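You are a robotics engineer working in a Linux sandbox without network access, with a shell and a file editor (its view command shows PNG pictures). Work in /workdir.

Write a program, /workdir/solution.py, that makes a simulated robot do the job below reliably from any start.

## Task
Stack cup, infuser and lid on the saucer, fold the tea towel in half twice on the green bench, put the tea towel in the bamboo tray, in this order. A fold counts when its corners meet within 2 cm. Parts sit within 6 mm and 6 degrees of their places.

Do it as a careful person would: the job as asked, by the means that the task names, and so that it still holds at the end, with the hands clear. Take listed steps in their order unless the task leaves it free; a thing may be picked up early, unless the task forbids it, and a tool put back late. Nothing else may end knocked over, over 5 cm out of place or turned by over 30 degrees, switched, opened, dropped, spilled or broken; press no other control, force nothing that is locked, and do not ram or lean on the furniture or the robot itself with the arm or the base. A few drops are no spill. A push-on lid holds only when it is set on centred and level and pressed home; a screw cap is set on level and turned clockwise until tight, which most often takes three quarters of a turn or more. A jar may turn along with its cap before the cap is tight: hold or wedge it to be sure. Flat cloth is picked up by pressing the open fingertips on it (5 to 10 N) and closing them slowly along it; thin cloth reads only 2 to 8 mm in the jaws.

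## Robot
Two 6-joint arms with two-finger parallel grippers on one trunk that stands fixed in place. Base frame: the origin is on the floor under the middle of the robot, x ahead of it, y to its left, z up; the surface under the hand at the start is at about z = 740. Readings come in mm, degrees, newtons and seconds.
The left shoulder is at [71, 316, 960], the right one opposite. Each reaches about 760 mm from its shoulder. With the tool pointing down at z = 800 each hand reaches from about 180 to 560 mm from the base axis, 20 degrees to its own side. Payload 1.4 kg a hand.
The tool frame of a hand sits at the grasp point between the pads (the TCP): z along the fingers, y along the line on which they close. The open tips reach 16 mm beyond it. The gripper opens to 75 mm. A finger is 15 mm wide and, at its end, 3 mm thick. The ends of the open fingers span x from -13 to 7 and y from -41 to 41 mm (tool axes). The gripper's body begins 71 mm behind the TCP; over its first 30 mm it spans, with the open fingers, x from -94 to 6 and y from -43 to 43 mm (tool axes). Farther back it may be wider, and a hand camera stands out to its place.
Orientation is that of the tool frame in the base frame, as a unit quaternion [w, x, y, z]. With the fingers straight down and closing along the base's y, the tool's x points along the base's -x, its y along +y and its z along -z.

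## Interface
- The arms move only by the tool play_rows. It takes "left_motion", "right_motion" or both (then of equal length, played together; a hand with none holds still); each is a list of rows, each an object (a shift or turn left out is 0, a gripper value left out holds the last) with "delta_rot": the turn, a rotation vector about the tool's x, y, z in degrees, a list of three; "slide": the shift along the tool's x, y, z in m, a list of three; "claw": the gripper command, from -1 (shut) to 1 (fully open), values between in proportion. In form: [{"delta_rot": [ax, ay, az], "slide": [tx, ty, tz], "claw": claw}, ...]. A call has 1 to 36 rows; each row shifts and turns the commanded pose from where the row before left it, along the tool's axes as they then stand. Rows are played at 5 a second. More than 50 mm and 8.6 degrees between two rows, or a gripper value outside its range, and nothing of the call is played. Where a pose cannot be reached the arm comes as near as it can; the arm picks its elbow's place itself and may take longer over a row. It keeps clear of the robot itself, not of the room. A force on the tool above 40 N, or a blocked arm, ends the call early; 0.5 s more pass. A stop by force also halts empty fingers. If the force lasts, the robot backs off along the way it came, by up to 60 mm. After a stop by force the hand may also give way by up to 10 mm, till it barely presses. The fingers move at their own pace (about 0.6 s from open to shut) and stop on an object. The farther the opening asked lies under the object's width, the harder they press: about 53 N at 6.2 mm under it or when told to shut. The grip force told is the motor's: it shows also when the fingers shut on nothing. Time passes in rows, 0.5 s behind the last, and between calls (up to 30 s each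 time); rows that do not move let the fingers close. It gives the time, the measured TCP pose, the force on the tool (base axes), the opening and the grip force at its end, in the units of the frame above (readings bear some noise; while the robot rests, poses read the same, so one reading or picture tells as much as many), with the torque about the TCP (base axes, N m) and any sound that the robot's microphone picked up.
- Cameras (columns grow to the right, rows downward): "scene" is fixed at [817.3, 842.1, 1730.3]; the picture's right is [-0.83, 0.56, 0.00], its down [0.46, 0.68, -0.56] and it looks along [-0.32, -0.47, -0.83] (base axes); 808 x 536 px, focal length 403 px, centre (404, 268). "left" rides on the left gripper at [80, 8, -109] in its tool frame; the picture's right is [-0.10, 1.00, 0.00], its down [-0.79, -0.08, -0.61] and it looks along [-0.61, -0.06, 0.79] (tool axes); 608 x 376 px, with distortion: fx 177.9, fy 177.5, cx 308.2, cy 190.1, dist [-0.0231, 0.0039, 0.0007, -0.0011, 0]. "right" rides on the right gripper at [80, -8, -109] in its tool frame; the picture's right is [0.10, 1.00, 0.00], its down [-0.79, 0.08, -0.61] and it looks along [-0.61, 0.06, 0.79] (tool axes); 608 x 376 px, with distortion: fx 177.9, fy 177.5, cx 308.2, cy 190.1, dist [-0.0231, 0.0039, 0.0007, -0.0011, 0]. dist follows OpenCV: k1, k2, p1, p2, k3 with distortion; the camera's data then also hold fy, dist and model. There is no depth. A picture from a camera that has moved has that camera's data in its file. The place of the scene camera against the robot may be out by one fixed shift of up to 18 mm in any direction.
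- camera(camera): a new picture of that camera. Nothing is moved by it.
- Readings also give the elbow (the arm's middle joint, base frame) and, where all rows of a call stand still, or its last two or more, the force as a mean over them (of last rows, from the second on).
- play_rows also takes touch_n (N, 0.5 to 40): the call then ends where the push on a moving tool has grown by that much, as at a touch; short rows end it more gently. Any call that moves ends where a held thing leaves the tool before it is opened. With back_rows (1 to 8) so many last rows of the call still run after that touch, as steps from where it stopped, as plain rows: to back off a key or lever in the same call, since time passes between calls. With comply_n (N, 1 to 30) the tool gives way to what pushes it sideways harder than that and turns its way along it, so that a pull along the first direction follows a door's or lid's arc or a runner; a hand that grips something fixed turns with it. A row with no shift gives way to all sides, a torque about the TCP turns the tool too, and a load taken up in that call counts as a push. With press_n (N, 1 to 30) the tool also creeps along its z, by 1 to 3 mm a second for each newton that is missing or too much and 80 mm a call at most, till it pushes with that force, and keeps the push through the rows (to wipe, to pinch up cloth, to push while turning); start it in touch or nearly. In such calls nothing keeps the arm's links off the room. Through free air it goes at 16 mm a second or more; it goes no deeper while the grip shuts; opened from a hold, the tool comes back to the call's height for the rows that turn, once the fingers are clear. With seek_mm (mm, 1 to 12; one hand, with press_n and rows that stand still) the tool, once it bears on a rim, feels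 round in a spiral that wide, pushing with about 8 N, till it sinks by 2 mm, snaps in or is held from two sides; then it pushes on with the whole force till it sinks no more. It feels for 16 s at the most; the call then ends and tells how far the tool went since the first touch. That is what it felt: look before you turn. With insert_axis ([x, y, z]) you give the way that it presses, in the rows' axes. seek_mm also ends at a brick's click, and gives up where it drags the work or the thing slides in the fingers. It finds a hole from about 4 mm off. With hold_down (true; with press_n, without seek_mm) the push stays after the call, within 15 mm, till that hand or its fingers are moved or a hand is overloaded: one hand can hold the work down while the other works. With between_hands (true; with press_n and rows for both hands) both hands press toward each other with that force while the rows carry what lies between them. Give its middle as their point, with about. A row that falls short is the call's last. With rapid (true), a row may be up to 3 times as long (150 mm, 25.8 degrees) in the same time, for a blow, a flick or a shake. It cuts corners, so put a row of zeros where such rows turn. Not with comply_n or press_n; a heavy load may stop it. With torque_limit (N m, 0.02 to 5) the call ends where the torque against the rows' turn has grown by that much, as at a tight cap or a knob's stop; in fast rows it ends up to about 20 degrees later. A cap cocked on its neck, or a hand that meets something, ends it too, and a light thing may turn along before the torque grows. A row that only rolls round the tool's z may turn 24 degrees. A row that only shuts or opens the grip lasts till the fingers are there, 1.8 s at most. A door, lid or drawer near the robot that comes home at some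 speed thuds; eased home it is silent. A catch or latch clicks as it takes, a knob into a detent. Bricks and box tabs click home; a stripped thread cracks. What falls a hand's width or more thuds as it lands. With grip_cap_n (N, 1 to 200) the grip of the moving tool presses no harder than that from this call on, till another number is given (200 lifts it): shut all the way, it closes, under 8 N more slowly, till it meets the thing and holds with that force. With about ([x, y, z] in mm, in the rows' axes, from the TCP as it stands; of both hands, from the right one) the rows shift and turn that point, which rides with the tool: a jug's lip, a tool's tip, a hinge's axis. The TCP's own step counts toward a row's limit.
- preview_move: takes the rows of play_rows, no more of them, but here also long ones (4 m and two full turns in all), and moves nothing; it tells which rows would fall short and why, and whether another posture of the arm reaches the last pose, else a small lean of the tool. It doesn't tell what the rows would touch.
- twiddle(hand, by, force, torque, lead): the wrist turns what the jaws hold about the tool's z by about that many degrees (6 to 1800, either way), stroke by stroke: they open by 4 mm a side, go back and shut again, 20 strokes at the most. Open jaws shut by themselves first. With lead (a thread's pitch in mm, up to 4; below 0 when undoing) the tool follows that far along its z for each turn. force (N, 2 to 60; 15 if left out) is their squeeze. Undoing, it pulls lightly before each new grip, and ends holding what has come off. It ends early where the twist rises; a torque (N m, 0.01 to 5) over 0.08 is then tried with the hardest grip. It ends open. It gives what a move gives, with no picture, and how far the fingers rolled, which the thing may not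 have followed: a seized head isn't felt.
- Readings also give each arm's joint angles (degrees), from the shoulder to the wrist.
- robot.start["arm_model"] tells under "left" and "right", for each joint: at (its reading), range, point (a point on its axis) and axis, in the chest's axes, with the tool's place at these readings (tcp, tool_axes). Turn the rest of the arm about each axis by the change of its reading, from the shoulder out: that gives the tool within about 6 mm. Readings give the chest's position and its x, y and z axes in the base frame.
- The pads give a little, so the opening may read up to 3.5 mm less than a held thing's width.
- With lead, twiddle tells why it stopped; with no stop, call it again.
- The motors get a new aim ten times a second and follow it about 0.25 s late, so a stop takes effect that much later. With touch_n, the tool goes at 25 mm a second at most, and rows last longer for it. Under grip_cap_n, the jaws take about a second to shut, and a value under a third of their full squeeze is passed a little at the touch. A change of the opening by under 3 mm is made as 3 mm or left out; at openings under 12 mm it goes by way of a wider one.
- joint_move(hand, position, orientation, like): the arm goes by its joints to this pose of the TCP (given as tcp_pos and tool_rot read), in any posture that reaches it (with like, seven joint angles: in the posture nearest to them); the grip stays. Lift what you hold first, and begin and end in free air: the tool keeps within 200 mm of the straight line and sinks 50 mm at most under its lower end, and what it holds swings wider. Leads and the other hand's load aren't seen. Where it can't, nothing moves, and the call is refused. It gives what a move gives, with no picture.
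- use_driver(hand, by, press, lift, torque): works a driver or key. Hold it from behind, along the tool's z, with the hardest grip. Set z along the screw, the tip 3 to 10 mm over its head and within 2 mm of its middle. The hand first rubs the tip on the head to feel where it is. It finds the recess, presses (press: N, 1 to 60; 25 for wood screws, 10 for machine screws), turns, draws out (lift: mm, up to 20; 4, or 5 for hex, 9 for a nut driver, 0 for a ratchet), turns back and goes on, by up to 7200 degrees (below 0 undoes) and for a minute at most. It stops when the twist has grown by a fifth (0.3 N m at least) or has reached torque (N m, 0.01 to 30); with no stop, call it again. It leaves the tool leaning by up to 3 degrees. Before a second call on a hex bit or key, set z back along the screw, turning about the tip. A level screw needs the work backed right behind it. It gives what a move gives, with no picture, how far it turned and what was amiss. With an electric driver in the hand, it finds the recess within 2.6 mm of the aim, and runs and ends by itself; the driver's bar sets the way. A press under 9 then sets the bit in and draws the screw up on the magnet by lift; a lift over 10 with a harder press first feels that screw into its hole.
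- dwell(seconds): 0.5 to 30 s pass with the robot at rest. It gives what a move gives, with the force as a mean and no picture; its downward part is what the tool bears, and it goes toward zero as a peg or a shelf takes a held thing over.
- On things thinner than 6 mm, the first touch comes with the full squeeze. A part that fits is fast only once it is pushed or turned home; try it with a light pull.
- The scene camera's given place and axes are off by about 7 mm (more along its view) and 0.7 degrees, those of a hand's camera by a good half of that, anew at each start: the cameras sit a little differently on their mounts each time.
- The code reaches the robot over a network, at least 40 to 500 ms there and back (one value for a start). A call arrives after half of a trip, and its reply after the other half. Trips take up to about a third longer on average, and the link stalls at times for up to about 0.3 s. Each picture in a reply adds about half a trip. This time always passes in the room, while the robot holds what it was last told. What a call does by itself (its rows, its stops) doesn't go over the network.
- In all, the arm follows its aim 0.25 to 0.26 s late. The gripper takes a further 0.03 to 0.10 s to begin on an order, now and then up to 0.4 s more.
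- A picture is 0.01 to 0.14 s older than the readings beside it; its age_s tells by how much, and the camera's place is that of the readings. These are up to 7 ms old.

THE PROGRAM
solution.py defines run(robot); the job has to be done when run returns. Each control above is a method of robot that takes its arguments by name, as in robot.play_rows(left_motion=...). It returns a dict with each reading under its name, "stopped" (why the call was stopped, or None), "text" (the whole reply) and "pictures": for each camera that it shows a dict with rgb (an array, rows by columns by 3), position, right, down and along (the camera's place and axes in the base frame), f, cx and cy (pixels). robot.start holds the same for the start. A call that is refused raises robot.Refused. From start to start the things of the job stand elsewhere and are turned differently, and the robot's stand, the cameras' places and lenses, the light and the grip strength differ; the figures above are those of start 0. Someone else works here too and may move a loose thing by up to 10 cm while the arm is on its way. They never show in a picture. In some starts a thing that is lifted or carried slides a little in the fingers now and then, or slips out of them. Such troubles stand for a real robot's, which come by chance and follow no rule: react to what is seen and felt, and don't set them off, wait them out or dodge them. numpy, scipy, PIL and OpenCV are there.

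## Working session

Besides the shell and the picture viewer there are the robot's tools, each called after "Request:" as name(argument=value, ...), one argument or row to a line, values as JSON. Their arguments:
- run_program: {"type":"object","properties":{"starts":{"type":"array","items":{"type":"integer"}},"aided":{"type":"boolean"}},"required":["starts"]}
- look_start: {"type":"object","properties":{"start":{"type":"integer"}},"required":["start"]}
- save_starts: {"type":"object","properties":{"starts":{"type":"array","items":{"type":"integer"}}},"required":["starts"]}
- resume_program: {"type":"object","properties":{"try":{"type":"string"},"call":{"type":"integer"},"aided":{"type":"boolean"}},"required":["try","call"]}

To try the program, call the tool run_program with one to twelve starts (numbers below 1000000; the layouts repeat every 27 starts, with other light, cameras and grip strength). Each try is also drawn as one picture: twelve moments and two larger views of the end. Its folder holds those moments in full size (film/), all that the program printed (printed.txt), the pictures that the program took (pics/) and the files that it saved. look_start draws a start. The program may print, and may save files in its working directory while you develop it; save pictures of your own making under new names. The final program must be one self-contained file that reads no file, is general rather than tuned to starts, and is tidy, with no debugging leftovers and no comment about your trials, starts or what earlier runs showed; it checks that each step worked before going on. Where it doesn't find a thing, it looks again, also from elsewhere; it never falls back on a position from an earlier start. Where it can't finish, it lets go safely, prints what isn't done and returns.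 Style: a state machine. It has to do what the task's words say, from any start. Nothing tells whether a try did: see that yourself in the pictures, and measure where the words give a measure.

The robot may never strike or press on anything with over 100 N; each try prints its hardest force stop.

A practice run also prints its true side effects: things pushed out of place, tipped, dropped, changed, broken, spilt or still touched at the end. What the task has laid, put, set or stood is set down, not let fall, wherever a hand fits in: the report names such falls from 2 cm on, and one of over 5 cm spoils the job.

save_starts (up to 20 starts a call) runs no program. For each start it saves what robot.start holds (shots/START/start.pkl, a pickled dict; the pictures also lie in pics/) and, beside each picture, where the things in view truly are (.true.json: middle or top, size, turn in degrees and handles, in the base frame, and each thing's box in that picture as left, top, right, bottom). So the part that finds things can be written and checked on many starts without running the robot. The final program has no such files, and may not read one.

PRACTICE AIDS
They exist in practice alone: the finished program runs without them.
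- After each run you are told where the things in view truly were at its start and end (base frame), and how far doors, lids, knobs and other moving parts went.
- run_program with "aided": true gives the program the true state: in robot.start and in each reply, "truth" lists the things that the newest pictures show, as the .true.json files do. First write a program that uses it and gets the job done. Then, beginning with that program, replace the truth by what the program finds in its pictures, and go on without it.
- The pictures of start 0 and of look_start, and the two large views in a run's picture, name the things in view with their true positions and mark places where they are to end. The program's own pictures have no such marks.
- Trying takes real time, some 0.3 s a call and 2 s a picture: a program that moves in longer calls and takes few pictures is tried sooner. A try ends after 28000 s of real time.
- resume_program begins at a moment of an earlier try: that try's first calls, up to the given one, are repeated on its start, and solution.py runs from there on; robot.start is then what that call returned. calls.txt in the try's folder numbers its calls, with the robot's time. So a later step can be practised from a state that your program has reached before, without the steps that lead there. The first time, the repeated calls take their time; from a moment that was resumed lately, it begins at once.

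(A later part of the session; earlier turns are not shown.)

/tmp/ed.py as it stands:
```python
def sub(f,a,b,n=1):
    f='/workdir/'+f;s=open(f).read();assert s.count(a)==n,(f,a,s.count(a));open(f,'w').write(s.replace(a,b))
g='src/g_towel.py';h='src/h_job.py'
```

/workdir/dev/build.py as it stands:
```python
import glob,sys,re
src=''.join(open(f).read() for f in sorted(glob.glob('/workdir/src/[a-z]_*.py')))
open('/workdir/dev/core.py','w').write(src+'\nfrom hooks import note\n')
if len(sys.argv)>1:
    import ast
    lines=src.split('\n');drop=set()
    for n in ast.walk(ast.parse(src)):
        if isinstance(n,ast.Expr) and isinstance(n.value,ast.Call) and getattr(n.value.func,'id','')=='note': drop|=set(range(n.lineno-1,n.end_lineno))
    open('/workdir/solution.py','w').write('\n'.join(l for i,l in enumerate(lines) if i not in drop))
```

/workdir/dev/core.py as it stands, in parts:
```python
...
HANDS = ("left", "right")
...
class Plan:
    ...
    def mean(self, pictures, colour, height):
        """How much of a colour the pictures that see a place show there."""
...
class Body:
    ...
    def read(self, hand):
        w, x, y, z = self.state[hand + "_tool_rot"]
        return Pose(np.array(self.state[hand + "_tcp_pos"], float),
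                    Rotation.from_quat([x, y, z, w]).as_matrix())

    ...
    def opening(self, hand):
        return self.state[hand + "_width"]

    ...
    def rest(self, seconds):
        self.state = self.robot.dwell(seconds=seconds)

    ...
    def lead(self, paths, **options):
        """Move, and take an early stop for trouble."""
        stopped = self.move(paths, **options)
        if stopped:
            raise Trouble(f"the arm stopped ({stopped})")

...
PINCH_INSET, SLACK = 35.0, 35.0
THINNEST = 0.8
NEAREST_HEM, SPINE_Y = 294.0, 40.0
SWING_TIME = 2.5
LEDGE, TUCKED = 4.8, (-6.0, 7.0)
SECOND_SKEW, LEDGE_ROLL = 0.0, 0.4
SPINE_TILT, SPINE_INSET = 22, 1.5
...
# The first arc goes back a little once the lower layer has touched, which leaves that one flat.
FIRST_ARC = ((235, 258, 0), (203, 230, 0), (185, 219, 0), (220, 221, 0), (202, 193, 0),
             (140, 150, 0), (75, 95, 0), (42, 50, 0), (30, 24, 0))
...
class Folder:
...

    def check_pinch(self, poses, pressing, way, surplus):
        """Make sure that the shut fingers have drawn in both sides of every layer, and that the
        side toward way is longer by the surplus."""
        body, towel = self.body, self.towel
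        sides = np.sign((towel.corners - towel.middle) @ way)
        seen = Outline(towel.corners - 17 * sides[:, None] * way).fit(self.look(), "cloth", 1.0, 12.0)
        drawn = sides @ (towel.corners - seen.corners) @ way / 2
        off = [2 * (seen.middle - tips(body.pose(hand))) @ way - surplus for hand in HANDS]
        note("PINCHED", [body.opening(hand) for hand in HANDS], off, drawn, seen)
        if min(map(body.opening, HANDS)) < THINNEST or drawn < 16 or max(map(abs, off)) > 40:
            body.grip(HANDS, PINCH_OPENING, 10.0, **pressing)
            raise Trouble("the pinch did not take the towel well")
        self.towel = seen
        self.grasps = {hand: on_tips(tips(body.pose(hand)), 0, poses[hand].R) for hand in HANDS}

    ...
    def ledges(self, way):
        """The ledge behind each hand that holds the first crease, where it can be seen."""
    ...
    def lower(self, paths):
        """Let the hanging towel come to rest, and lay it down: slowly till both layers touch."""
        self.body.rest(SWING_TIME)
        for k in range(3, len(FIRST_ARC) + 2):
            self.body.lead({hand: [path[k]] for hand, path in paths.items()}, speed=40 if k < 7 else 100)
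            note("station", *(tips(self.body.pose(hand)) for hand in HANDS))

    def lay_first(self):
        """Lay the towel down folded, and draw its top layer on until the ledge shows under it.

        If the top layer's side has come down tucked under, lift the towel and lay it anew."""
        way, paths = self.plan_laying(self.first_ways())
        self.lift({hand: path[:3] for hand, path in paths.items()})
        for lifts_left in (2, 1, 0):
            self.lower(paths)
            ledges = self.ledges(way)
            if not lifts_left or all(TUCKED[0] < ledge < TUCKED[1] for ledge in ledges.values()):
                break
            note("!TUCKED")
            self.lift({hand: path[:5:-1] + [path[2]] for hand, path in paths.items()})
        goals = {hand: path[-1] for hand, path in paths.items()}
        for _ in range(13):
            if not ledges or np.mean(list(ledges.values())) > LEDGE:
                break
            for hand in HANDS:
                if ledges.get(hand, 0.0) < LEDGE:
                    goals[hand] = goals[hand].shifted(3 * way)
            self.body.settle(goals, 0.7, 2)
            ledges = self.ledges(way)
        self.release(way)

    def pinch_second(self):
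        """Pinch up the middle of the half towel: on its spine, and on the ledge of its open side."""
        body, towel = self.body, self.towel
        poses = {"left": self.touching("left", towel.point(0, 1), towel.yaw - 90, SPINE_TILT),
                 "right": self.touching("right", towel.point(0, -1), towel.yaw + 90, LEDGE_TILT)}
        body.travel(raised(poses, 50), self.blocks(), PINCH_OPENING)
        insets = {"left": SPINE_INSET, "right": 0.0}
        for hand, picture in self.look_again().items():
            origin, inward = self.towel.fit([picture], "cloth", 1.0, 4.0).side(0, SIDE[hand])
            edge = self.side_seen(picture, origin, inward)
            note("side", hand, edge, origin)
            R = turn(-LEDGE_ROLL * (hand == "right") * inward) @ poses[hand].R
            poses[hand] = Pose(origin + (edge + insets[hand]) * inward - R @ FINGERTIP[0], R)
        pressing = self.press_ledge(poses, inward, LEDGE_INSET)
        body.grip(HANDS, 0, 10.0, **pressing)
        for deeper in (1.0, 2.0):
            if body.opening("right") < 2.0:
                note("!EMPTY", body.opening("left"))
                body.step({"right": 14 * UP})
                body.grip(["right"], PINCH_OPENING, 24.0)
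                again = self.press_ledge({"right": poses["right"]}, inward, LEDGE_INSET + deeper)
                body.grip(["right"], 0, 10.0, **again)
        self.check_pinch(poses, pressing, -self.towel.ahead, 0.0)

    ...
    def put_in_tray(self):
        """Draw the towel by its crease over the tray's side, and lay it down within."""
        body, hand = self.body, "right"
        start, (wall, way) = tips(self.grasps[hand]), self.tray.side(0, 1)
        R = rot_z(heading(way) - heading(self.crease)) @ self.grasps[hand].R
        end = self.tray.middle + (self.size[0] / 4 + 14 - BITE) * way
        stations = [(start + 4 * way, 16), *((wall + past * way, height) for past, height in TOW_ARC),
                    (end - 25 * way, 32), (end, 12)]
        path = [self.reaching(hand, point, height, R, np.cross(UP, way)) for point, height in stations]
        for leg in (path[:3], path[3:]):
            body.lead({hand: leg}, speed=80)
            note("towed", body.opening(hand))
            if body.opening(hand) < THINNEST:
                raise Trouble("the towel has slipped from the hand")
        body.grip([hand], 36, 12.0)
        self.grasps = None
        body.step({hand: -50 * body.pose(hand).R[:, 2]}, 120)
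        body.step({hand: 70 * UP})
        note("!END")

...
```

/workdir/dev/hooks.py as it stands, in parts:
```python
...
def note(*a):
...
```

```bash
cd /workdir; cat src/f_stack.py src/d_outlines.py
```

```text
# ---------------------------------------------------------------------------- stacking

Grip = namedtuple("Grip", "radius depth opening release widths")
GRIPS = {CUP: Grip(34.0, 22.0, 30.0, 17.0, (0.8, 11.0)),
         INFUSER: Grip(0.0, 9.0, 67.0, 11.0, (51.0, 66.0)),
         LID: Grip(0.0, 14.5, 45.0, 19.0, (10.0, 20.0))}
FINGERTIP = np.array([[7.0, 0, TIP], [-8.0, 0, TIP]])
HOVER = 60.0
BORNE_OUT = 0.5
SWINGS = (0, 15, -15, 30, -30, 50, -50, 70, -70, 90, -90)


def grip_pose(part, yaw, tilt, side):
    """The tool's pose on a part that stands at the origin: on its middle, or on its rim."""
    grip, R = GRIPS[part], pointing_down(yaw, tilt)
    lowest = (FINGERTIP @ R.T)[:, 2].min()
    middle = R @ [-1.5 - 0.15 * grip.depth, 0, TIP - 0.5 * grip.depth]
    return Pose(np.r_[side * grip.radius * R[:2, 1] - middle[:2],
                      part.height - grip.depth - lowest], R)


class Stacker:
    """Finds the parts of the tea set and sets them on each other with the left hand."""

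    hand = "left"

    def __init__(self, body):
        self.body = body
        self.where = {}
        self.handle = 0.0
        self.stacked = 1
        self.held = self.taken_at = None

    @property
    def part(self):
        return STACK[self.stacked]

    @property
    def base(self):
        return STACK[self.stacked - 1]

    def blocks(self, *but):
        """The parts as things to keep clear of."""
        blocks = [Block(pose.p, 0.0, part.radius, pose.p[2] + part.height)
                  for part, pose in self.where.items() if part not in but]
        if CUP in self.where and CUP not in but:
            cup = self.where[CUP].p
            blocks.append(Block(cup + 50 * towards(self.handle), 0.0, 17.0, cup[2] + 62))
        return blocks

    def find_all(self, pictures):
        """Find the stack so far and the loose parts."""
        plan = Plan(self.body.calibration.bench.p, BENCH_HALF - 15, 5.0)
        places = plan.xy.reshape(-1, 2)
        for part in (SAUCER, CUP, LID, INFUSER):
            if part in STACK[1:self.stacked]:
                pose = upright(at(self.where[SAUCER].p, part.seat))
            else:
                pose, likeness = part.search(pictures, places)
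                if likeness > 0.35:
                    pose = part.fit(pictures, pose, 8, 1, 0.1)[0]
                elif part is self.part and self.taken_at is not None:
                    pose = upright(at(self.where[SAUCER].p, part.seat))
                else:
                    raise Trouble(f"the {part.name} is not to be seen")
                places = places[norm(places - pose.p[:2]) > part.radius + 20]
            self.where[part] = pose
            part.hide(pictures, pose)
            if part is CUP and self.stacked == 1:
                self.handle = find_handle(pictures, pose)

    def measure(self, part, picture, sideways, upward, tilt=1.0):
        """Fit a standing part near where it was, past the others. Returns the pose found."""
        was, eye = self.where[part], picture.pose.p
        for other, pose in self.where.items():
            aside = norm(pose.p[:2] - was.p[:2]) > 25
            if norm(pose.p - eye) < norm(was.p - eye) if aside else other.seat > part.seat:
                other.hide([picture], pose)
        pose, share = part.fit([picture], was, sideways, upward, tilt)
        note("measure", part.name, share, pose.p - was.p, slant(pose))
        if share < BORNE_OUT:
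            raise Trouble(f"the {part.name} is not where it was")
        self.where[part] = upright(pose.p)
        return pose

    def strain(self, tool, rise, opening):
        """How awkward it is to take a pose and to rise from it; infinite where it can't be done."""
        poses = [tool, tool.shifted(rise * UP)]
        if not all(in_reach(self.hand, pose, 3.0) for pose in poses):
            return np.inf
        others = self.blocks(self.part, *STACK[:self.stacked])
        room = min(room_for(self.hand, tool, opening, others) + 4, room_for(
            self.hand, tool, opening, self.blocks(self.part) + [BENCH_BLOCK], fingers=False))
        if room < 5:
            return np.inf
        stretch = max(inverse(self.hand, pose)[1] for pose in poses)
        q = inverse(self.hand, tool)[0]
        return 2 * max(0, 30 - room) + max(0, stretch + 35) + 0.1 * (abs(q[4] - 90) + abs(q[5]))

    def ways_to_seat(self, held):
        """Poses of the part in its seat, turned so that the hand gets there; the best first."""
        seat = self.where[self.base].p + (self.part.seat - self.base.seat) * UP
        yaw = bearing(self.hand, seat) - heading(held.inverse().R[:, 1]) + 90
        poses = [Pose(seat, rot_z(yaw + more)) for more in SWINGS]
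        ways = [(self.strain(pose @ held.inverse(), self.part.entry + 30, GRIPS[self.part].opening),
                 pose) for pose in poses]
        return sorted(ways, key=lambda way: way[0])

    def choose_grip(self):
        """The tool's pose on the part with which both taking it and seating it come easiest."""
        part, foot = self.part, self.where[self.part]
        choices = []
        for tilt in range(0, 67, 3):
            for side in (1, -1) if part is CUP else (0,):
                seating = self.ways_to_seat(grip_pose(part, 0, tilt, side).inverse())[0][0]
                for more in SWINGS if np.isfinite(seating) else ():
                    yaw = bearing(self.hand, foot.p) + more
                    if part is not CUP or abs(wrap(yaw + 90 * side - self.handle)) > 65:
                        grip = grip_pose(part, yaw, tilt, side)
                        taking = self.strain(foot @ grip, HOVER, GRIPS[part].opening)
                        choices.append((taking + seating + 0.6 * tilt, grip, (tilt, more, side)))
        choices.sort(key=lambda choice: choice[0])
        for strain, grip, what in choices[:12]:
            tool = foot @ grip
            if np.isfinite(strain) and self.body.can({self.hand: swing(
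                    self.hand, self.body.pose(self.hand), tool.shifted(HOVER * UP), 20, 8) + [tool]}):
                note("grip", part.name, what, strain)
                return grip
        raise Trouble(f"the {part.name} is out of reach")

    def take(self):
        """Grip the next part and lift it a little."""
        body, hand, part = self.body, self.hand, self.part
        grip, tool = GRIPS[part], self.choose_grip()

        def over(height):
            return (self.where[part] @ tool).shifted(height * UP)

        body.travel({hand: over(HOVER)}, self.blocks(), grip.opening)
        self.measure(part, body.look(hand), 18, 5)
        body.lead({hand: [over(grip.depth + 10)]}, speed=80)
        self.measure(part, body.look(hand), 6, 3)
        body.settle({hand: over(grip.depth + 5)})
        body.lead({hand: [over(2)]}, speed=40)
        self.measure(part, body.look(hand), 4, 3)
        body.settle({hand: over(0)}, 1.0, 3)
        note("at grip", body.pose(hand).p - over(0).p)
        body.grip([hand], 0, 6.0)
        self.taken_at = self.where[part]
        self.held = body.pose(hand).inverse() @ self.taken_at
        note("closed", body.opening(hand), body.pose(hand).p - over(0).p)
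        self.check_grip()
        stacked = norm(self.taken_at.p[:2] - self.where[self.base].p[:2]) < 25
        body.lead({hand: [body.pose(hand).shifted((25 + stacked * part.entry) * UP)]}, speed=60)
        self.see_held()

    @property
    def holds(self):
        low, high = GRIPS[self.part].widths
        return low < self.body.opening(self.hand) < high

    def check_grip(self):
        if not self.holds:
            raise Trouble(f"the {self.part.name} is not in the grip")

    def see_held(self):
        """Measure how the part sits in the hand, in which it may have slid or swung."""
        self.check_grip()
        picture = self.body.look(self.hand)
        tool, pad = self.body.pose(self.hand), upright([0, 0, TIP - 6])
        fits = []
        for angle in (0, 4, -4, 8, -8, 14, -14):
            swung = tool @ Pose(pad.p, rot_y(angle)) @ pad.inverse() @ self.held
            pose, share = self.part.fit([picture], swung, 5, 8, 4)
            fits.append((share - 0.004 * abs(angle), pose))
        share, pose = max(fits, key=lambda fit: fit[0])
        note("held", self.part.name, share, (tool @ self.held).twist_to(pose), slant(pose))
        if share < 0.8 * BORNE_OUT:
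            raise Trouble(f"the {self.part.name} has shifted in the grip")
        self.held, self.where[self.part] = tool.inverse() @ pose, pose
        return picture

    def carrying(self, goal, height):
        """The part's poses on its way to a goal: level at this height, then up beside the goal."""
        start = self.body.pose(self.hand) @ self.held
        way = goal.p[:2] - start.p[:2]
        share = np.clip(1 - (self.part.radius + SAUCER.radius) / (norm(way) + 1e-6), 0, 1)
        beside, top = start.p[:2] + share * way, max(height, goal.p[2] - BENCH_Z)
        low = [at(start.p, height), at(beside, height)] if share else []
        corners = np.array([start.p, *low, at(beside, top), at(goal.p, top), goal.p])
        along = np.r_[0, np.cumsum(norm(np.diff(corners, axis=0)) + 1e-3)]
        marks = np.unique(np.r_[along, np.linspace(0, along[-1], 14)])[1:]
        spin = start.twist_to(goal)[3:]
        return [Pose(np.array([np.interp(mark, along, column) for column in corners.T]),
                     turn(spin * mark / along[-1]) @ start.R) for mark in marks]

    def carry(self, goals):
        """Bring the part to the first of these poses it can reach, no higher than it has to."""
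        hand, part, others = self.hand, self.part, self.blocks(self.part)
        skirt = rings((65 if part is CUP else part.radius, 0), (0, 0), step=6)
        for goal in goals:
            for height in (25, 45, 75, 95, 115):
                feet = self.carrying(goal, height)
                path = [foot @ self.held.inverse() for foot in feet]
                load = np.vstack([np.c_[foot.apply(skirt), np.zeros(len(skirt))] for foot in feet])
                if (all(block.gaps(load).min() > 7 for block in others)
                        and all(in_reach(hand, pose, 0.0) for pose in path)
                        and min(room_for(hand, pose, self.body.opening(hand), others)
                                for pose in path) > 5 and self.body.can({hand: path})):
                    note("carry", height)
                    self.body.lead({hand: path}, speed=130, spin=30)
                    return goal
        raise Trouble(f"no free way for the {part.name}")

    def seat(self):
        """Carry the held part to the stack, line it up, lower it and let go."""
        body, hand, part, base = self.body, self.hand, self.part, self.base
        ways = [pose.shifted((part.entry + 22) * UP)
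                for strain, pose in self.ways_to_seat(self.held)[:5] if np.isfinite(strain)]
        turned = self.carry(ways).R

        def over(height):
            foot = self.where[base].p + (part.seat - base.seat + height) * UP
            return Pose(foot, turned) @ self.held.inverse()

        self.measure(base, self.see_held(), 12, 4)
        for _ in range(4):
            body.lead({hand: [over(part.entry + 5)]}, speed=50)
            body.settle({hand: over(part.entry + 5)}, 1.0, 2)
            self.measure(base, self.see_held(), 4, 2)
            off = over(part.entry + 5).p - body.pose(hand).p
            note("off", off)
            if norm(off[:2]) < 1.2:
                break
        for height in (*np.linspace(part.entry, 1, 2 + int(part.entry / 20)), -2.5):
            body.move({hand: [over(height)]}, speed=30)
            note("down", body.pose(hand).p - over(0).p, body.state[hand + "_wrist_force"])
        self.see_held()
        note("before release", self.where[part].p - self.where[base].p)
        self.let_go()
        self.stacked += 1

    def let_go(self):
        """Open the fingers and draw them up and clear."""
        body, hand, part = self.body, self.hand, self.part
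        foot = body.pose(hand) @ self.held
        self.where[part], self.held = upright(foot.p), None
        if part is CUP:
            self.handle += heading(foot.R[:, 0])
        body.grip([hand], body.opening(hand) + GRIPS[part].release, 5.0)
        body.step({hand: 50 * UP}, 60)

    def put_back(self):
        """Set the held part down where it was taken, or else where it is, and let go."""
        body, hand = self.body, self.hand
        if self.holds and (body.pose(hand) @ self.held).p[2] > self.taken_at.p[2] + 10:
            try:
                self.carry([self.taken_at.shifted(22 * UP)])
            except Trouble as trouble:
                print(trouble)
            drop = (body.pose(hand) @ self.held).p[2] - BENCH_Z + 3
            body.move({hand: [body.pose(hand).shifted(-drop * UP)]}, speed=25, touch_n=8)
        self.let_go()

    def sits_well(self):
        """Whether the topmost part sits level, centred and fully down."""
        part, picture = self.base, self.body.look(self.hand)
        pose = self.measure(part, picture, 8, 6, 6)
        off = pose.p - self.measure(SAUCER, picture, 8, 4).p - part.seat * UP
        note("SEATED", part.name, off, slant(pose))
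        return norm(off[:2]) < 4.5 and off[2] < 3.5 and slant(pose) < 4.5


# ---------------------------------------------------------------------------- the towel and the tray

# The towel's check repeats after so many mm, and is at its lightest so far inward of the side.
CHECK_PERIOD, FIRST_CHECK = 39.5, 18.0
TRAY_HEIGHT = 30.0


class Outline:
    """A flat thing with four corners: near right, far right, far left, near left."""

    def __init__(self, corners):
        self.corners = corners
        self.middle = corners.mean(0)
        self.depths = norm(corners[[1, 2]] - corners[[0, 3]])
        self.widths = norm(corners[[3, 2]] - corners[[0, 1]])
        self.size = np.array([self.depths.mean(), self.widths.mean()])
        self.ahead = unit(np.cross(corners[2] + corners[3] - corners[0] - corners[1], UP)
                          + corners[1] + corners[2] - corners[0] - corners[3])
        self.yaw = heading(self.ahead)

    @classmethod
    def find(cls, pictures, bench, colour, thickness, mark=None):
        """The largest patch of a colour on the bench, if need be near pixels of a second one."""
        plan = Plan(bench.p, BENCH_HALF - 4, 4.0)
        patch = plan.mean(pictures, colour, thickness / 2) > 0.5
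        if mark:
            marks = cv2.blur(plan.mean(pictures, mark, thickness / 2), (13, 13))
            patch &= marks > 0.12
        patch = cv2.morphologyEx(patch.astype(np.uint8), cv2.MORPH_CLOSE, np.ones((3, 3)))
        patch = cv2.morphologyEx(patch, cv2.MORPH_OPEN, np.ones((7, 7)))
        _, labels, stats, _ = cv2.connectedComponentsWithStats(patch)
        areas = stats[1:, cv2.CC_STAT_AREA] * plan.cell ** 2
        if not (areas > 8000).any():
            return None
        box = cv2.boxPoints(cv2.minAreaRect(
            plan.xy[labels == 1 + np.argmax(areas)].astype(np.float32)))
        order = np.argsort([wrap(heading(corner - box.mean(0))) for corner in box])
        corners = np.array([at(corner, 0) for corner in box[order]])
        turns = [cls(np.roll(corners, k, axis=0)) for k in range(4)]
        return min(turns, key=lambda turned: abs(turned.yaw)).fit(pictures, colour, thickness, 12)

    def fit(self, pictures, colour, thickness, spread):
        """The outline, with corners that may be off by about so much, refined on its edges."""
        steps = np.linspace(0.08, 0.92, 22)[:, None, None]
        shares = ((1 - steps) * np.eye(4) + steps * np.roll(np.eye(4), 1, axis=1)).reshape(-1, 4)
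        sides = np.tile(np.roll(self.corners, -1, axis=0) - self.corners, (len(steps), 1))

        def moved(shifts):
            return self.corners + np.c_[shifts.reshape(4, 2), np.zeros(4)]

        def rim(picture, shifts):
            points = shares @ moved(shifts)
            averted = np.cross(sides, picture.pose.p - points)[:, 2] > 0
            return points + thickness * averted[:, None] * UP

        def residuals(shifts):
            return np.concatenate([
                ((picture.project(rim(picture, shifts)[rows]) - pixels) * normal).sum(1)
                for picture, (rows, pixels, normal) in zip(pictures, found)])

        shifts = np.zeros(8)
        for reach, scale in ((8, 3.0), (5, 1.5), (3, 1.0)):
            found = [picture.edges(rim(picture, shifts), rim(picture, shifts) + unit(sides), reach,
                                   getattr(picture, colour)) for picture in pictures]
            if sum(len(edges[0]) for edges in found) < 15:
                break
            shifts = robust_fit(residuals, shifts, 0, np.eye(8) / spread ** 2, scale)[0]
        return Outline(moved(shifts))

    def stays(self, pictures, height):
        """Whether the pictures show next to no bare bench within the outline."""
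        inner = np.array([self.point(*shares[:2]) for shares in rectangle(1 - 28 / self.size)])
        points = np.vstack([outline(inner, 10.0)[0] + z * UP for z in (0, height)])
        bare = sum(picture.sees(points) * (sample(picture.green, picture.project(points)) - 0.5)
                   for picture in pictures)
        return np.sum(bare > 0.1) < 14

    def hide(self, picture, height):
        """Leave a box of this outline and height out of a picture."""
        steps = np.linspace(0, 1, 15)[:, None, None]
        rim = (self.corners * steps + np.roll(self.corners, 1, axis=0) * (1 - steps)).reshape(-1, 3)
        picture.hide_ahead(np.vstack([rim, rim + height * UP]), 2)

    def point(self, ahead, left):
        """The point so far ahead of and to the left of the middle, by shares of the half sides."""
        weights = np.prod(1 + rectangle([ahead, left])[:, :2], axis=1) / 4
        return weights @ self.corners

    def side(self, ahead, left):
        """A point of the right or left side, and the way inward from it."""
        return self.point(ahead, left), unit(self.point(ahead, -left) - self.point(ahead, left))

    def facing(self, way):
        """The middle of the long side that faces more nearly this way, and the way outward from it."""
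        along = np.roll(self.corners, -1, axis=0) - self.corners
        outward = unit(np.cross(along, UP))
        k = max((0, 2) if self.size[0] > self.size[1] else (1, 3), key=lambda k: outward[k] @ way)
        return self.corners[k] + along[k] / 2, outward[k]


def cross_section(picture, origin, inward):
    """Look across the towel's side near a point of it.

    Returns how far inward of that point the side lies, and how far inward of the side the
    check of the top layer is at its lightest; None for either where too little is in view."""
    depths = np.arange(-35.0, 100.0)
    grid = origin + np.arange(-40, 40, 2)[:, None, None] * np.cross(inward, UP) + depths[:, None] * inward
    pixels = picture.project(grid + 2 * UP)
    rgb, clear = sample(picture.rgb, pixels), sample(picture.clear, pixels) > 0.99
    inside = rgb[clear & (depths > 20)]
    seen = clear.sum(0) >= 6
    if len(inside) < 300 or not seen[abs(depths) < 17].all():
        return None, None
    neither_white_nor_blue = np.linalg.svd(inside, full_matrices=False)[2][2]
    bench = (clear * (rgb @ neither_white_nor_blue)).sum(0) / (clear.sum(0) + 1e-6)
    bench = np.where(seen, bench / np.median(bench[10:20][seen[10:20]]), 1.0 * (depths < 0))
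    border = 18 + np.argmax(bench[18:] < 0.5)
    edge = depths[border - 8] - 0.5 + bench[border - 8:border + 8].sum()
    weights = np.clip(np.minimum(depths - edge - 12, edge + 66 - depths), 0, 8)
    rows = clear[:, weights > 0].all(1)
    if rows.sum() < 8:
        return edge, None
    angles = 2 * np.pi * (depths - edge) / CHECK_PERIOD
    waves = np.c_[np.cos(angles), np.sin(angles), np.ones(len(depths)), depths] * weights[:, None]
    wave = np.linalg.lstsq(waves, weights * rgb[rows, :, 0].mean(0), rcond=None)[0]
    return edge, heading(wave) / 360 * CHECK_PERIOD
```

```bash
cd /workdir; cp -r src dev/bak/src_147; python3 - <<'E'
exec(open('/tmp/ed.py').read())
sub(g,'SECOND_SKEW, LEDGE_ROLL = 0.0, 0.4','SECOND_SKEW, LEDGE_ROLL = 3.0, 0.4')
sub(g,'(185, 219, 0), (220, 221, 0)','(170, 218, 0), (220, 221, 0)')
sub(g,'''        """Let the hanging towel come to rest, and lay it down: slowly till both layers touch."""
        self.body.rest(SWING_TIME)
        for k in range(3, len(FIRST_ARC) + 2):
            self.body.lead({hand: [path[k]] for hand, path in paths.items()}, speed=40 if k < 7 else 100)
            note("station",''','''        """Lay the hanging towel down, slowly and from rest as each of its layers comes to touch."""
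        for k in range(3, len(FIRST_ARC) + 2):
            if k in (3, 6):
                self.body.rest(SWING_TIME)
            self.body.lead({hand: [path[k]] for hand, path in paths.items()}, speed=40 if k < 7 else 100)
            note("!station" if k in (3, 4, 10) else "station",''')
sub(g,'''            if not ledges or np.mean(list(ledges.values())) > LEDGE:
''','''            if not ledges or np.mean([*ledges.values()]) > LEDGE and min(ledges.values()) > LEDGE - 2:
''')
sub(g,'def check_pinch(self, poses, pressing, way, surplus):','def check_pinch(self, poses, pressing, way, surplus):')
sub(g,'''        if min(map(body.opening, HANDS)) < THINNEST or drawn < 16''','''        if min(map(body.opening, HANDS)) < THINNEST[self.folds] or drawn < 16''')
sub(g,'THINNEST = 0.8','THINNEST = (0.8, 2.0, 0.8)')
sub(g,'if body.opening(hand) < THINNEST:','if body.opening(hand) < THINNEST[2]:')
sub(g,'if body.opening("right") < 2.0:','if body.opening("right") < THINNEST[1]:')
E
python3 dev/build.py; cat > dev/variants.txt <<'E'
{'all':{'CLOTH':1,'STOP':1,'CAP':130}}
E
```

```text
(no output)
```

Request:
run_program(
  starts=[99,87,88,84,181,188,111,120,121,125,126,132],
  aided=true,
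)

```text
start 99: the program ran to its end; ended at 104 s after 106 calls; force stops 0; side effects: none; picture: runs/148_start99/film.png
truly, at the start (base frame, mm): saucer middle [483.0, 215.0, 748.0], turned 9.0 degrees; infuser cup middle [241.0, 248.0, 776.0], turned -17.0 degrees; steel infuser middle [700.0, 361.0, 769.0], turned -157.0 degrees; cup lid middle [716.0, 233.0, 755.0], turned 120.0 degrees; tea towel middle [397.0, -108.0, 741.0], its own corners [[253.0, -341.0, 741.0], [563.0, -330.0, 741.0], [544.0, 128.0, 741.0], [230.0, 113.0, 743.0]], 99% lying open; green bench top [545.0, -100.0, 740.0], turned -90.0 degrees; linen tray top [395.0, -470.0, 745.0], turned -90.0 degrees; bamboo tray middle [395.0, -470.0, 755.0], turned -90.0 degrees
truly, at the end (base frame, mm): saucer middle [483.0, 215.0, 748.0], turned 9.0 degrees; infuser cup middle [241.0, 248.0, 776.0], turned -17.0 degrees; steel infuser middle [700.0, 361.0, 769.0], turned -157.0 degrees; cup lid middle [716.0, 233.0, 755.0], turned 120.0 degrees; tea towel middle [426.0, -68.0, 742.0], its own corners [[247.0, -127.0, 743.0], [551.0, -209.0, 743.0], [549.0, -221.0, 741.0], [244.0, -137.0, 741.0]], 52% lying open; linen tray top [395.0, -470.0, 745.0], turned -90.0 degrees; bamboo tray middle [395.0, -470.0, 755.0], turned -90.0 degrees
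VARIANT 
CAP

start 87: the program ran to its end; ended at 123 s after 107 calls; force stops 0; side effects: none; picture: runs/148_start87/film.png
truly, at the start (base frame, mm): saucer middle [333.0, 410.0, 748.0], turned 154.0 degrees; infuser cup middle [327.0, 246.0, 776.0], turned -26.0 degrees; steel infuser middle [656.0, 260.0, 769.0], turned 69.0 degrees; cup lid middle [629.0, 418.0, 755.0], turned 18.0 degrees; tea towel middle [429.0, -55.0, 741.0], its own corners [[280.0, -285.0, 741.0], [591.0, -280.0, 741.0], [580.0, 177.0, 741.0], [267.0, 169.0, 743.0]], 98% lying open; green bench top [545.0, -50.0, 740.0], turned -90.0 degrees; linen tray top [395.0, -420.0, 745.0], turned -90.0 degrees
truly, at the end (base frame, mm): saucer middle [333.0, 410.0, 748.0], turned 154.0 degrees; infuser cup middle [327.0, 246.0, 776.0], turned -26.0 degrees; steel infuser middle [656.0, 260.0, 769.0], turned 69.0 degrees; cup lid middle [629.0, 418.0, 755.0], turned 18.0 degrees; tea towel middle [424.0, -48.0, 742.0], its own corners [[244.0, -108.0, 743.0], [547.0, -192.0, 743.0], [548.0, -201.0, 741.0], [243.0, -115.0, 741.0]], 52% lying open; green bench top [545.0, -50.0, 740.0], turned -90.0 degrees; linen tray top [395.0, -420.0, 745.0], turned -90.0 degrees; bamboo tray middle [395.0, -420.0, 755.0], turned -90.0 degrees
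VARIANT 
CAP

start 88: the program ran to its end; ended at 84 s after 86 calls; force stops 0; side effects: none; picture: runs/148_start88/film.png
truly, at the start (base frame, mm): saucer middle [441.0, 368.0, 748.0], turned -89.0 degrees; infuser cup middle [276.0, 360.0, 776.0], turned -112.0 degrees; steel infuser middle [682.0, 299.0, 769.0], turned -16.0 degrees; cup lid middle [537.0, 513.0, 755.0], turned 176.0 degrees; tea towel middle [452.0, 55.0, 741.0], its own corners [[325.0, -188.0, 741.0], [633.0, -154.0, 741.0], [582.0, 300.0, 741.0], [270.0, 263.0, 743.0]], 99% lying open; green bench top [545.0, 50.0, 740.0], turned -90.0 degrees; linen tray top [395.0, -320.0, 745.0], turned -90.0 degrees; bamboo tray middle [395.0, -320.0, 755.0], turned -90.0 degrees
truly, at the end (base frame, mm): saucer middle [441.0, 368.0, 748.0], turned -89.0 degrees; infuser cup middle [276.0, 360.0, 776.0], turned -112.0 degrees; steel infuser middle [682.0, 299.0, 769.0], turned -16.0 degrees; cup lid middle [537.0, 513.0, 755.0], turned 176.0 degrees; tea towel middle [428.0, -11.0, 742.0], its own corners [[248.0, -70.0, 742.0], [552.0, -156.0, 743.0], [551.0, -163.0, 741.0], [247.0, -79.0, 741.0]], 52% lying open; green bench top [545.0, 50.0, 740.0], turned -90.0 degrees; linen tray top [395.0, -320.0, 745.0], turned -90.0 degrees; bamboo tray middle [395.0, -320.0, 755.0], turned -90.0 degrees
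VARIANT 
CAP

start 84: the program ran to its end; ended at 94 s after 84 calls; force stops 0; side effects: none; picture: runs/148_start84/film.png
truly, at the start (base frame, mm): saucer middle [475.0, 334.0, 748.0], turned -93.0 degrees; infuser cup middle [268.0, 405.0, 776.0], turned 66.0 degrees; steel infuser middle [715.0, 350.0, 769.0], turned -149.0 degrees; cup lid middle [452.0, 471.0, 755.0], turned 133.0 degrees; tea towel middle [471.0, 16.0, 741.0], its own corners [[325.0, -216.0, 741.0], [636.0, -207.0, 741.0], [619.0, 250.0, 741.0], [305.0, 238.0, 743.0]], 99% lying open; green bench top [545.0, 0.0, 740.0], turned -90.0 degrees; linen tray top [395.0, -370.0, 745.0], turned -90.0 degrees; bamboo tray middle [395.0, -370.0, 755.0], turned -90.0 degrees
truly, at the end (base frame, mm): saucer middle [475.0, 334.0, 748.0], turned -93.0 degrees; infuser cup middle [268.0, 405.0, 776.0], turned 66.0 degrees; steel infuser middle [715.0, 350.0, 769.0], turned -149.0 degrees; cup lid middle [452.0, 471.0, 755.0], turned 133.0 degrees; tea towel middle [424.0, -53.0, 742.0], its own corners [[244.0, -113.0, 743.0], [548.0, -196.0, 743.0], [547.0, -203.0, 741.0], [242.0, -121.0, 741.0]], 52% lying open; green bench top [545.0, 0.0, 740.0], turned -90.0 degrees; linen tray top [395.0, -370.0, 745.0], turned -90.0 degrees; bamboo tray middle [395.0, -370.0, 755.0], turned -90.0 degrees
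VARIANT 
CAP

start 181: the program ran to its end; ended at 90 s after 103 calls; force stops 0; side effects: none; picture: runs/148_start181/film.png
truly, at the start (base frame, mm): saucer middle [400.0, 442.0, 748.0], turned -153.0 degrees; infuser cup middle [330.0, 254.0, 776.0], turned 37.0 degrees; steel infuser middle [613.0, 257.0, 769.0], turned 174.0 degrees; cup lid middle [542.0, 420.0, 755.0], turned -47.0 degrees; tea towel middle [376.0, -59.0, 741.0], its own corners [[215.0, -281.0, 741.0], [526.0, -292.0, 741.0], [539.0, 165.0, 741.0], [225.0, 173.0, 743.0]], 98% lying open; green bench top [545.0, -50.0, 740.0], turned -90.0 degrees; linen tray top [395.0, -420.0, 745.0], turned -90.0 degrees; bamboo tray middle [395.0, -420.0, 755.0], turned -90.0 degrees
truly, at the end (base frame, mm): saucer middle [400.0, 442.0, 748.0], turned -153.0 degrees; infuser cup middle [330.0, 254.0, 776.0], turned 37.0 degrees; steel infuser middle [613.0, 257.0, 769.0], turned 174.0 degrees; cup lid middle [542.0, 420.0, 755.0], turned -47.0 degrees; tea towel middle [424.0, -54.0, 742.0], its own corners [[245.0, -114.0, 743.0], [548.0, -199.0, 743.0], [546.0, -207.0, 741.0], [241.0, -120.0, 741.0]], 52% lying open; green bench top [545.0, -50.0, 740.0], turned -90.0 degrees; linen tray top [395.0, -420.0, 745.0], turned -90.0 degrees; bamboo tray middle [395.0, -420.0, 755.0], turned -90.0 degrees
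VARIANT 
CAP

start 188: the program ran to its end; ended at 83 s after 109 calls; force stops 0; side effects: none; picture: runs/148_start188/film.png
truly, at the start (base frame, mm): saucer middle [366.0, 341.0, 748.0], turned 89.0 degrees; infuser cup middle [212.0, 256.0, 776.0], turned -48.0 degrees; steel infuser middle [593.0, 196.0, 769.0], turned -65.0 degrees; cup lid middle [615.0, 346.0, 755.0], turned 19.0 degrees; tea towel middle [336.0, -110.0, 741.0], its own corners [[178.0, -334.0, 741.0], [488.0, -341.0, 741.0], [497.0, 116.0, 741.0], [183.0, 120.0, 743.0]], 99% lying open; green bench top [495.0, -100.0, 740.0], turned -90.0 degrees; linen tray top [345.0, -470.0, 745.0], turned -90.0 degrees; bamboo tray middle [345.0, -470.0, 755.0], turned -90.0 degrees
truly, at the end (base frame, mm): saucer middle [366.0, 341.0, 748.0], turned 89.0 degrees; infuser cup middle [212.0, 256.0, 776.0], turned -48.0 degrees; steel infuser middle [593.0, 196.0, 769.0], turned -65.0 degrees; cup lid middle [615.0, 346.0, 755.0], turned 19.0 degrees; tea towel middle [436.0, -49.0, 742.0], its own corners [[256.0, -107.0, 742.0], [559.0, -194.0, 743.0], [559.0, -202.0, 741.0], [254.0, -117.0, 741.0]], 52% lying open; green bench top [495.0, -100.0, 740.0], turned -90.0 degrees; linen tray top [345.0, -470.0, 745.0], turned -90.0 degrees; bamboo tray middle [345.0, -470.0, 755.0], turned -90.0 degrees
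VARIANT 
CAP

start 111: the program ran to its end; ended at 71 s after 91 calls; force stops 0; side effects: none; picture: runs/148_start111/film.png
truly, at the start (base frame, mm): saucer middle [475.0, 334.0, 748.0], turned -93.0 degrees; infuser cup middle [268.0, 405.0, 776.0], turned 66.0 degrees; steel infuser middle [715.0, 350.0, 769.0], turned -149.0 degrees; cup lid middle [452.0, 471.0, 755.0], turned 133.0 degrees; tea towel middle [471.0, 16.0, 741.0], its own corners [[325.0, -216.0, 741.0], [636.0, -207.0, 741.0], [619.0, 250.0, 741.0], [305.0, 238.0, 743.0]], 99% lying open; green bench top [545.0, 0.0, 740.0], turned -90.0 degrees; linen tray top [395.0, -370.0, 745.0], turned -90.0 degrees; bamboo tray middle [395.0, -370.0, 755.0], turned -90.0 degrees
truly, at the end (base frame, mm): saucer middle [475.0, 334.0, 748.0], turned -93.0 degrees; infuser cup middle [268.0, 405.0, 776.0], turned 66.0 degrees; steel infuser middle [715.0, 350.0, 769.0], turned -149.0 degrees; cup lid middle [452.0, 471.0, 755.0], turned 133.0 degrees; tea towel middle [427.0, -48.0, 742.0], its own corners [[247.0, -109.0, 743.0], [550.0, -192.0, 743.0], [549.0, -201.0, 741.0], [244.0, -115.0, 741.0]], 51% lying open; green bench top [545.0, 0.0, 740.0], turned -90.0 degrees; linen tray top [395.0, -370.0, 745.0], turned -90.0 degrees; bamboo tray middle [395.0, -370.0, 755.0], turned -90.0 degrees
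VARIANT 
CAP

start 120: the program ran to its end; ended at 96 s after 104 calls; force stops 0; side effects: none; picture: runs/148_start120/film.png
truly, at the start (base frame, mm): saucer middle [291.0, 284.0, 748.0], turned -21.0 degrees; infuser cup middle [503.0, 393.0, 776.0], turned -175.0 degrees; steel infuser middle [667.0, 73.0, 769.0], turned 131.0 degrees; cup lid middle [657.0, 306.0, 755.0], turned 75.0 degrees; tea towel middle [390.0, -107.0, 741.0], its own corners [[239.0, -336.0, 741.0], [549.0, -333.0, 741.0], [543.0, 124.0, 741.0], [229.0, 118.0, 743.0]], 99% lying open; green bench top [545.0, -100.0, 740.0], turned -90.0 degrees; linen tray top [395.0, -470.0, 745.0], turned -90.0 degrees; bamboo tray middle [395.0, -470.0, 755.0], turned -90.0 degrees
truly, at the end (base frame, mm): saucer middle [291.0, 284.0, 748.0], turned -21.0 degrees; infuser cup middle [503.0, 393.0, 776.0], turned -175.0 degrees; steel infuser middle [667.0, 73.0, 769.0], turned 131.0 degrees; cup lid middle [657.0, 306.0, 755.0], turned 75.0 degrees; tea towel middle [434.0, -47.0, 742.0], its own corners [[253.0, -107.0, 742.0], [558.0, -190.0, 743.0], [559.0, -198.0, 741.0], [253.0, -115.0, 741.0]], 52% lying open; linen tray top [395.0, -470.0, 745.0], turned -90.0 degrees; bamboo tray middle [395.0, -470.0, 755.0], turned -90.0 degrees
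VARIANT 
CAP

start 121: the program ran to its end; ended at 89 s after 105 calls; force stops 0; side effects: none; picture: runs/148_start121/film.png
truly, at the start (base frame, mm): saucer middle [355.0, 435.0, 748.0], turned 92.0 degrees; infuser cup middle [320.0, 268.0, 776.0], turned -38.0 degrees; steel infuser middle [667.0, 305.0, 769.0], turned 46.0 degrees; cup lid middle [548.0, 328.0, 755.0], turned 97.0 degrees; tea towel middle [490.0, -48.0, 741.0], its own corners [[364.0, -291.0, 741.0], [672.0, -257.0, 741.0], [619.0, 198.0, 741.0], [307.0, 160.0, 743.0]], 99% lying open; green bench top [595.0, -50.0, 740.0], turned -90.0 degrees; linen tray top [445.0, -420.0, 745.0], turned -90.0 degrees
truly, at the end (base frame, mm): saucer middle [355.0, 435.0, 748.0], turned 92.0 degrees; infuser cup middle [320.0, 268.0, 776.0], turned -38.0 degrees; steel infuser middle [667.0, 305.0, 769.0], turned 46.0 degrees; cup lid middle [548.0, 328.0, 755.0], turned 97.0 degrees; tea towel middle [439.0, -48.0, 742.0], its own corners [[260.0, -109.0, 743.0], [564.0, -192.0, 742.0], [560.0, -201.0, 741.0], [255.0, -113.0, 741.0]], 52% lying open; green bench top [595.0, -50.0, 740.0], turned -90.0 degrees; linen tray top [445.0, -420.0, 745.0], turned -90.0 degrees; bamboo tray middle [445.0, -420.0, 755.0], turned -90.0 degrees
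VARIANT 
CAP

start 125: the program ran to its end; ended at 105 s after 103 calls; force stops 0; side effects: none; picture: runs/148_start125/film.png
truly, at the start (base frame, mm): saucer middle [460.0, 343.0, 748.0], turned -80.0 degrees; infuser cup middle [242.0, 377.0, 776.0], turned 62.0 degrees; steel infuser middle [599.0, 383.0, 769.0], turned 141.0 degrees; cup lid middle [731.0, 358.0, 755.0], turned 56.0 degrees; tea towel middle [378.0, -3.0, 741.0], its own corners [[230.0, -234.0, 741.0], [540.0, -228.0, 741.0], [529.0, 230.0, 741.0], [215.0, 221.0, 743.0]], 99% lying open; green bench top [545.0, 0.0, 740.0], turned -90.0 degrees; linen tray top [395.0, -370.0, 745.0], turned -90.0 degrees; bamboo tray middle [395.0, -370.0, 755.0], turned -90.0 degrees
truly, at the end (base frame, mm): saucer middle [460.0, 343.0, 748.0], turned -80.0 degrees; infuser cup middle [242.0, 377.0, 776.0], turned 62.0 degrees; steel infuser middle [599.0, 383.0, 769.0], turned 141.0 degrees; cup lid middle [731.0, 358.0, 755.0], turned 56.0 degrees; tea towel middle [418.0, -50.0, 742.0], its own corners [[238.0, -110.0, 743.0], [542.0, -193.0, 743.0], [541.0, -202.0, 741.0], [236.0, -118.0, 741.0]], 52% lying open; green bench top [545.0, 0.0, 740.0], turned -90.0 degrees; linen tray top [395.0, -370.0, 745.0], turned -90.0 degrees; bamboo tray middle [395.0, -370.0, 755.0], turned -90.0 degrees
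VARIANT 
CAP

start 126: the program ran to its end; ended at 92 s after 107 calls; force stops 0; side effects: none; picture: runs/148_start126/film.png
truly, at the start (base frame, mm): saucer middle [483.0, 215.0, 748.0], turned 9.0 degrees; infuser cup middle [241.0, 248.0, 776.0], turned -17.0 degrees; steel infuser middle [700.0, 361.0, 769.0], turned -157.0 degrees; cup lid middle [716.0, 233.0, 755.0], turned 120.0 degrees; tea towel middle [397.0, -108.0, 741.0], its own corners [[253.0, -341.0, 741.0], [563.0, -330.0, 741.0], [544.0, 127.0, 741.0], [230.0, 113.0, 743.0]], 99% lying open; green bench top [545.0, -100.0, 740.0], turned -90.0 degrees; linen tray top [395.0, -470.0, 745.0], turned -90.0 degrees
truly, at the end (base frame, mm): saucer middle [483.0, 215.0, 748.0], turned 9.0 degrees; infuser cup middle [241.0, 248.0, 776.0], turned -17.0 degrees; steel infuser middle [700.0, 361.0, 769.0], turned -157.0 degrees; cup lid middle [716.0, 233.0, 755.0], turned 120.0 degrees; tea towel middle [429.0, -72.0, 742.0], its own corners [[250.0, -134.0, 743.0], [555.0, -214.0, 743.0], [551.0, -224.0, 741.0], [246.0, -138.0, 741.0]], 52% lying open; green bench top [545.0, -100.0, 740.0], turned -90.0 degrees; linen tray top [395.0, -470.0, 745.0], turned -90.0 degrees; bamboo tray middle [395.0, -470.0, 755.0], turned -90.0 degrees
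VARIANT 
CAP

start 132: the program ran to its end; ended at 132 s after 118 calls; force stops 0; side effects: tea towel is still touched; picture: runs/148_start132/film.png
truly, at the start (base frame, mm): saucer middle [469.0, 238.0, 748.0], turned -87.0 degrees; infuser cup middle [326.0, 282.0, 776.0], turned -116.0 degrees; steel infuser middle [615.0, 227.0, 769.0], turned -52.0 degrees; cup lid middle [601.0, 385.0, 755.0], turned 53.0 degrees; tea towel middle [445.0, -90.0, 741.0], its own corners [[290.0, -316.0, 741.0], [601.0, -319.0, 741.0], [602.0, 139.0, 741.0], [288.0, 138.0, 743.0]], 100% lying open; green bench top [595.0, -100.0, 740.0], turned -90.0 degrees; linen tray top [445.0, -470.0, 745.0], turned -90.0 degrees
truly, at the end (base frame, mm): saucer middle [469.0, 238.0, 748.0], turned -87.0 degrees; infuser cup middle [326.0, 282.0, 776.0], turned -116.0 degrees; steel infuser middle [615.0, 227.0, 769.0], turned -52.0 degrees; cup lid middle [601.0, 385.0, 755.0], turned 53.0 degrees; tea towel middle [464.0, -113.0, 745.0], its own corners [[301.0, -134.0, 741.0], [609.0, -168.0, 741.0], [626.0, -112.0, 741.0], [310.0, -81.0, 741.0]], 24% lying open; green bench top [595.0, -100.0, 740.0], turned -90.0 degrees; linen tray top [445.0, -470.0, 745.0], turned -90.0 degrees; bamboo tray middle [445.0, -470.0, 755.0], turned -90.0 degrees
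VARIANT 
first_fold: the arm stopped (out of reach)
first_fold: the pinch did not take the towel well
first_fold: the pinch did not take the towel well
CAP
```

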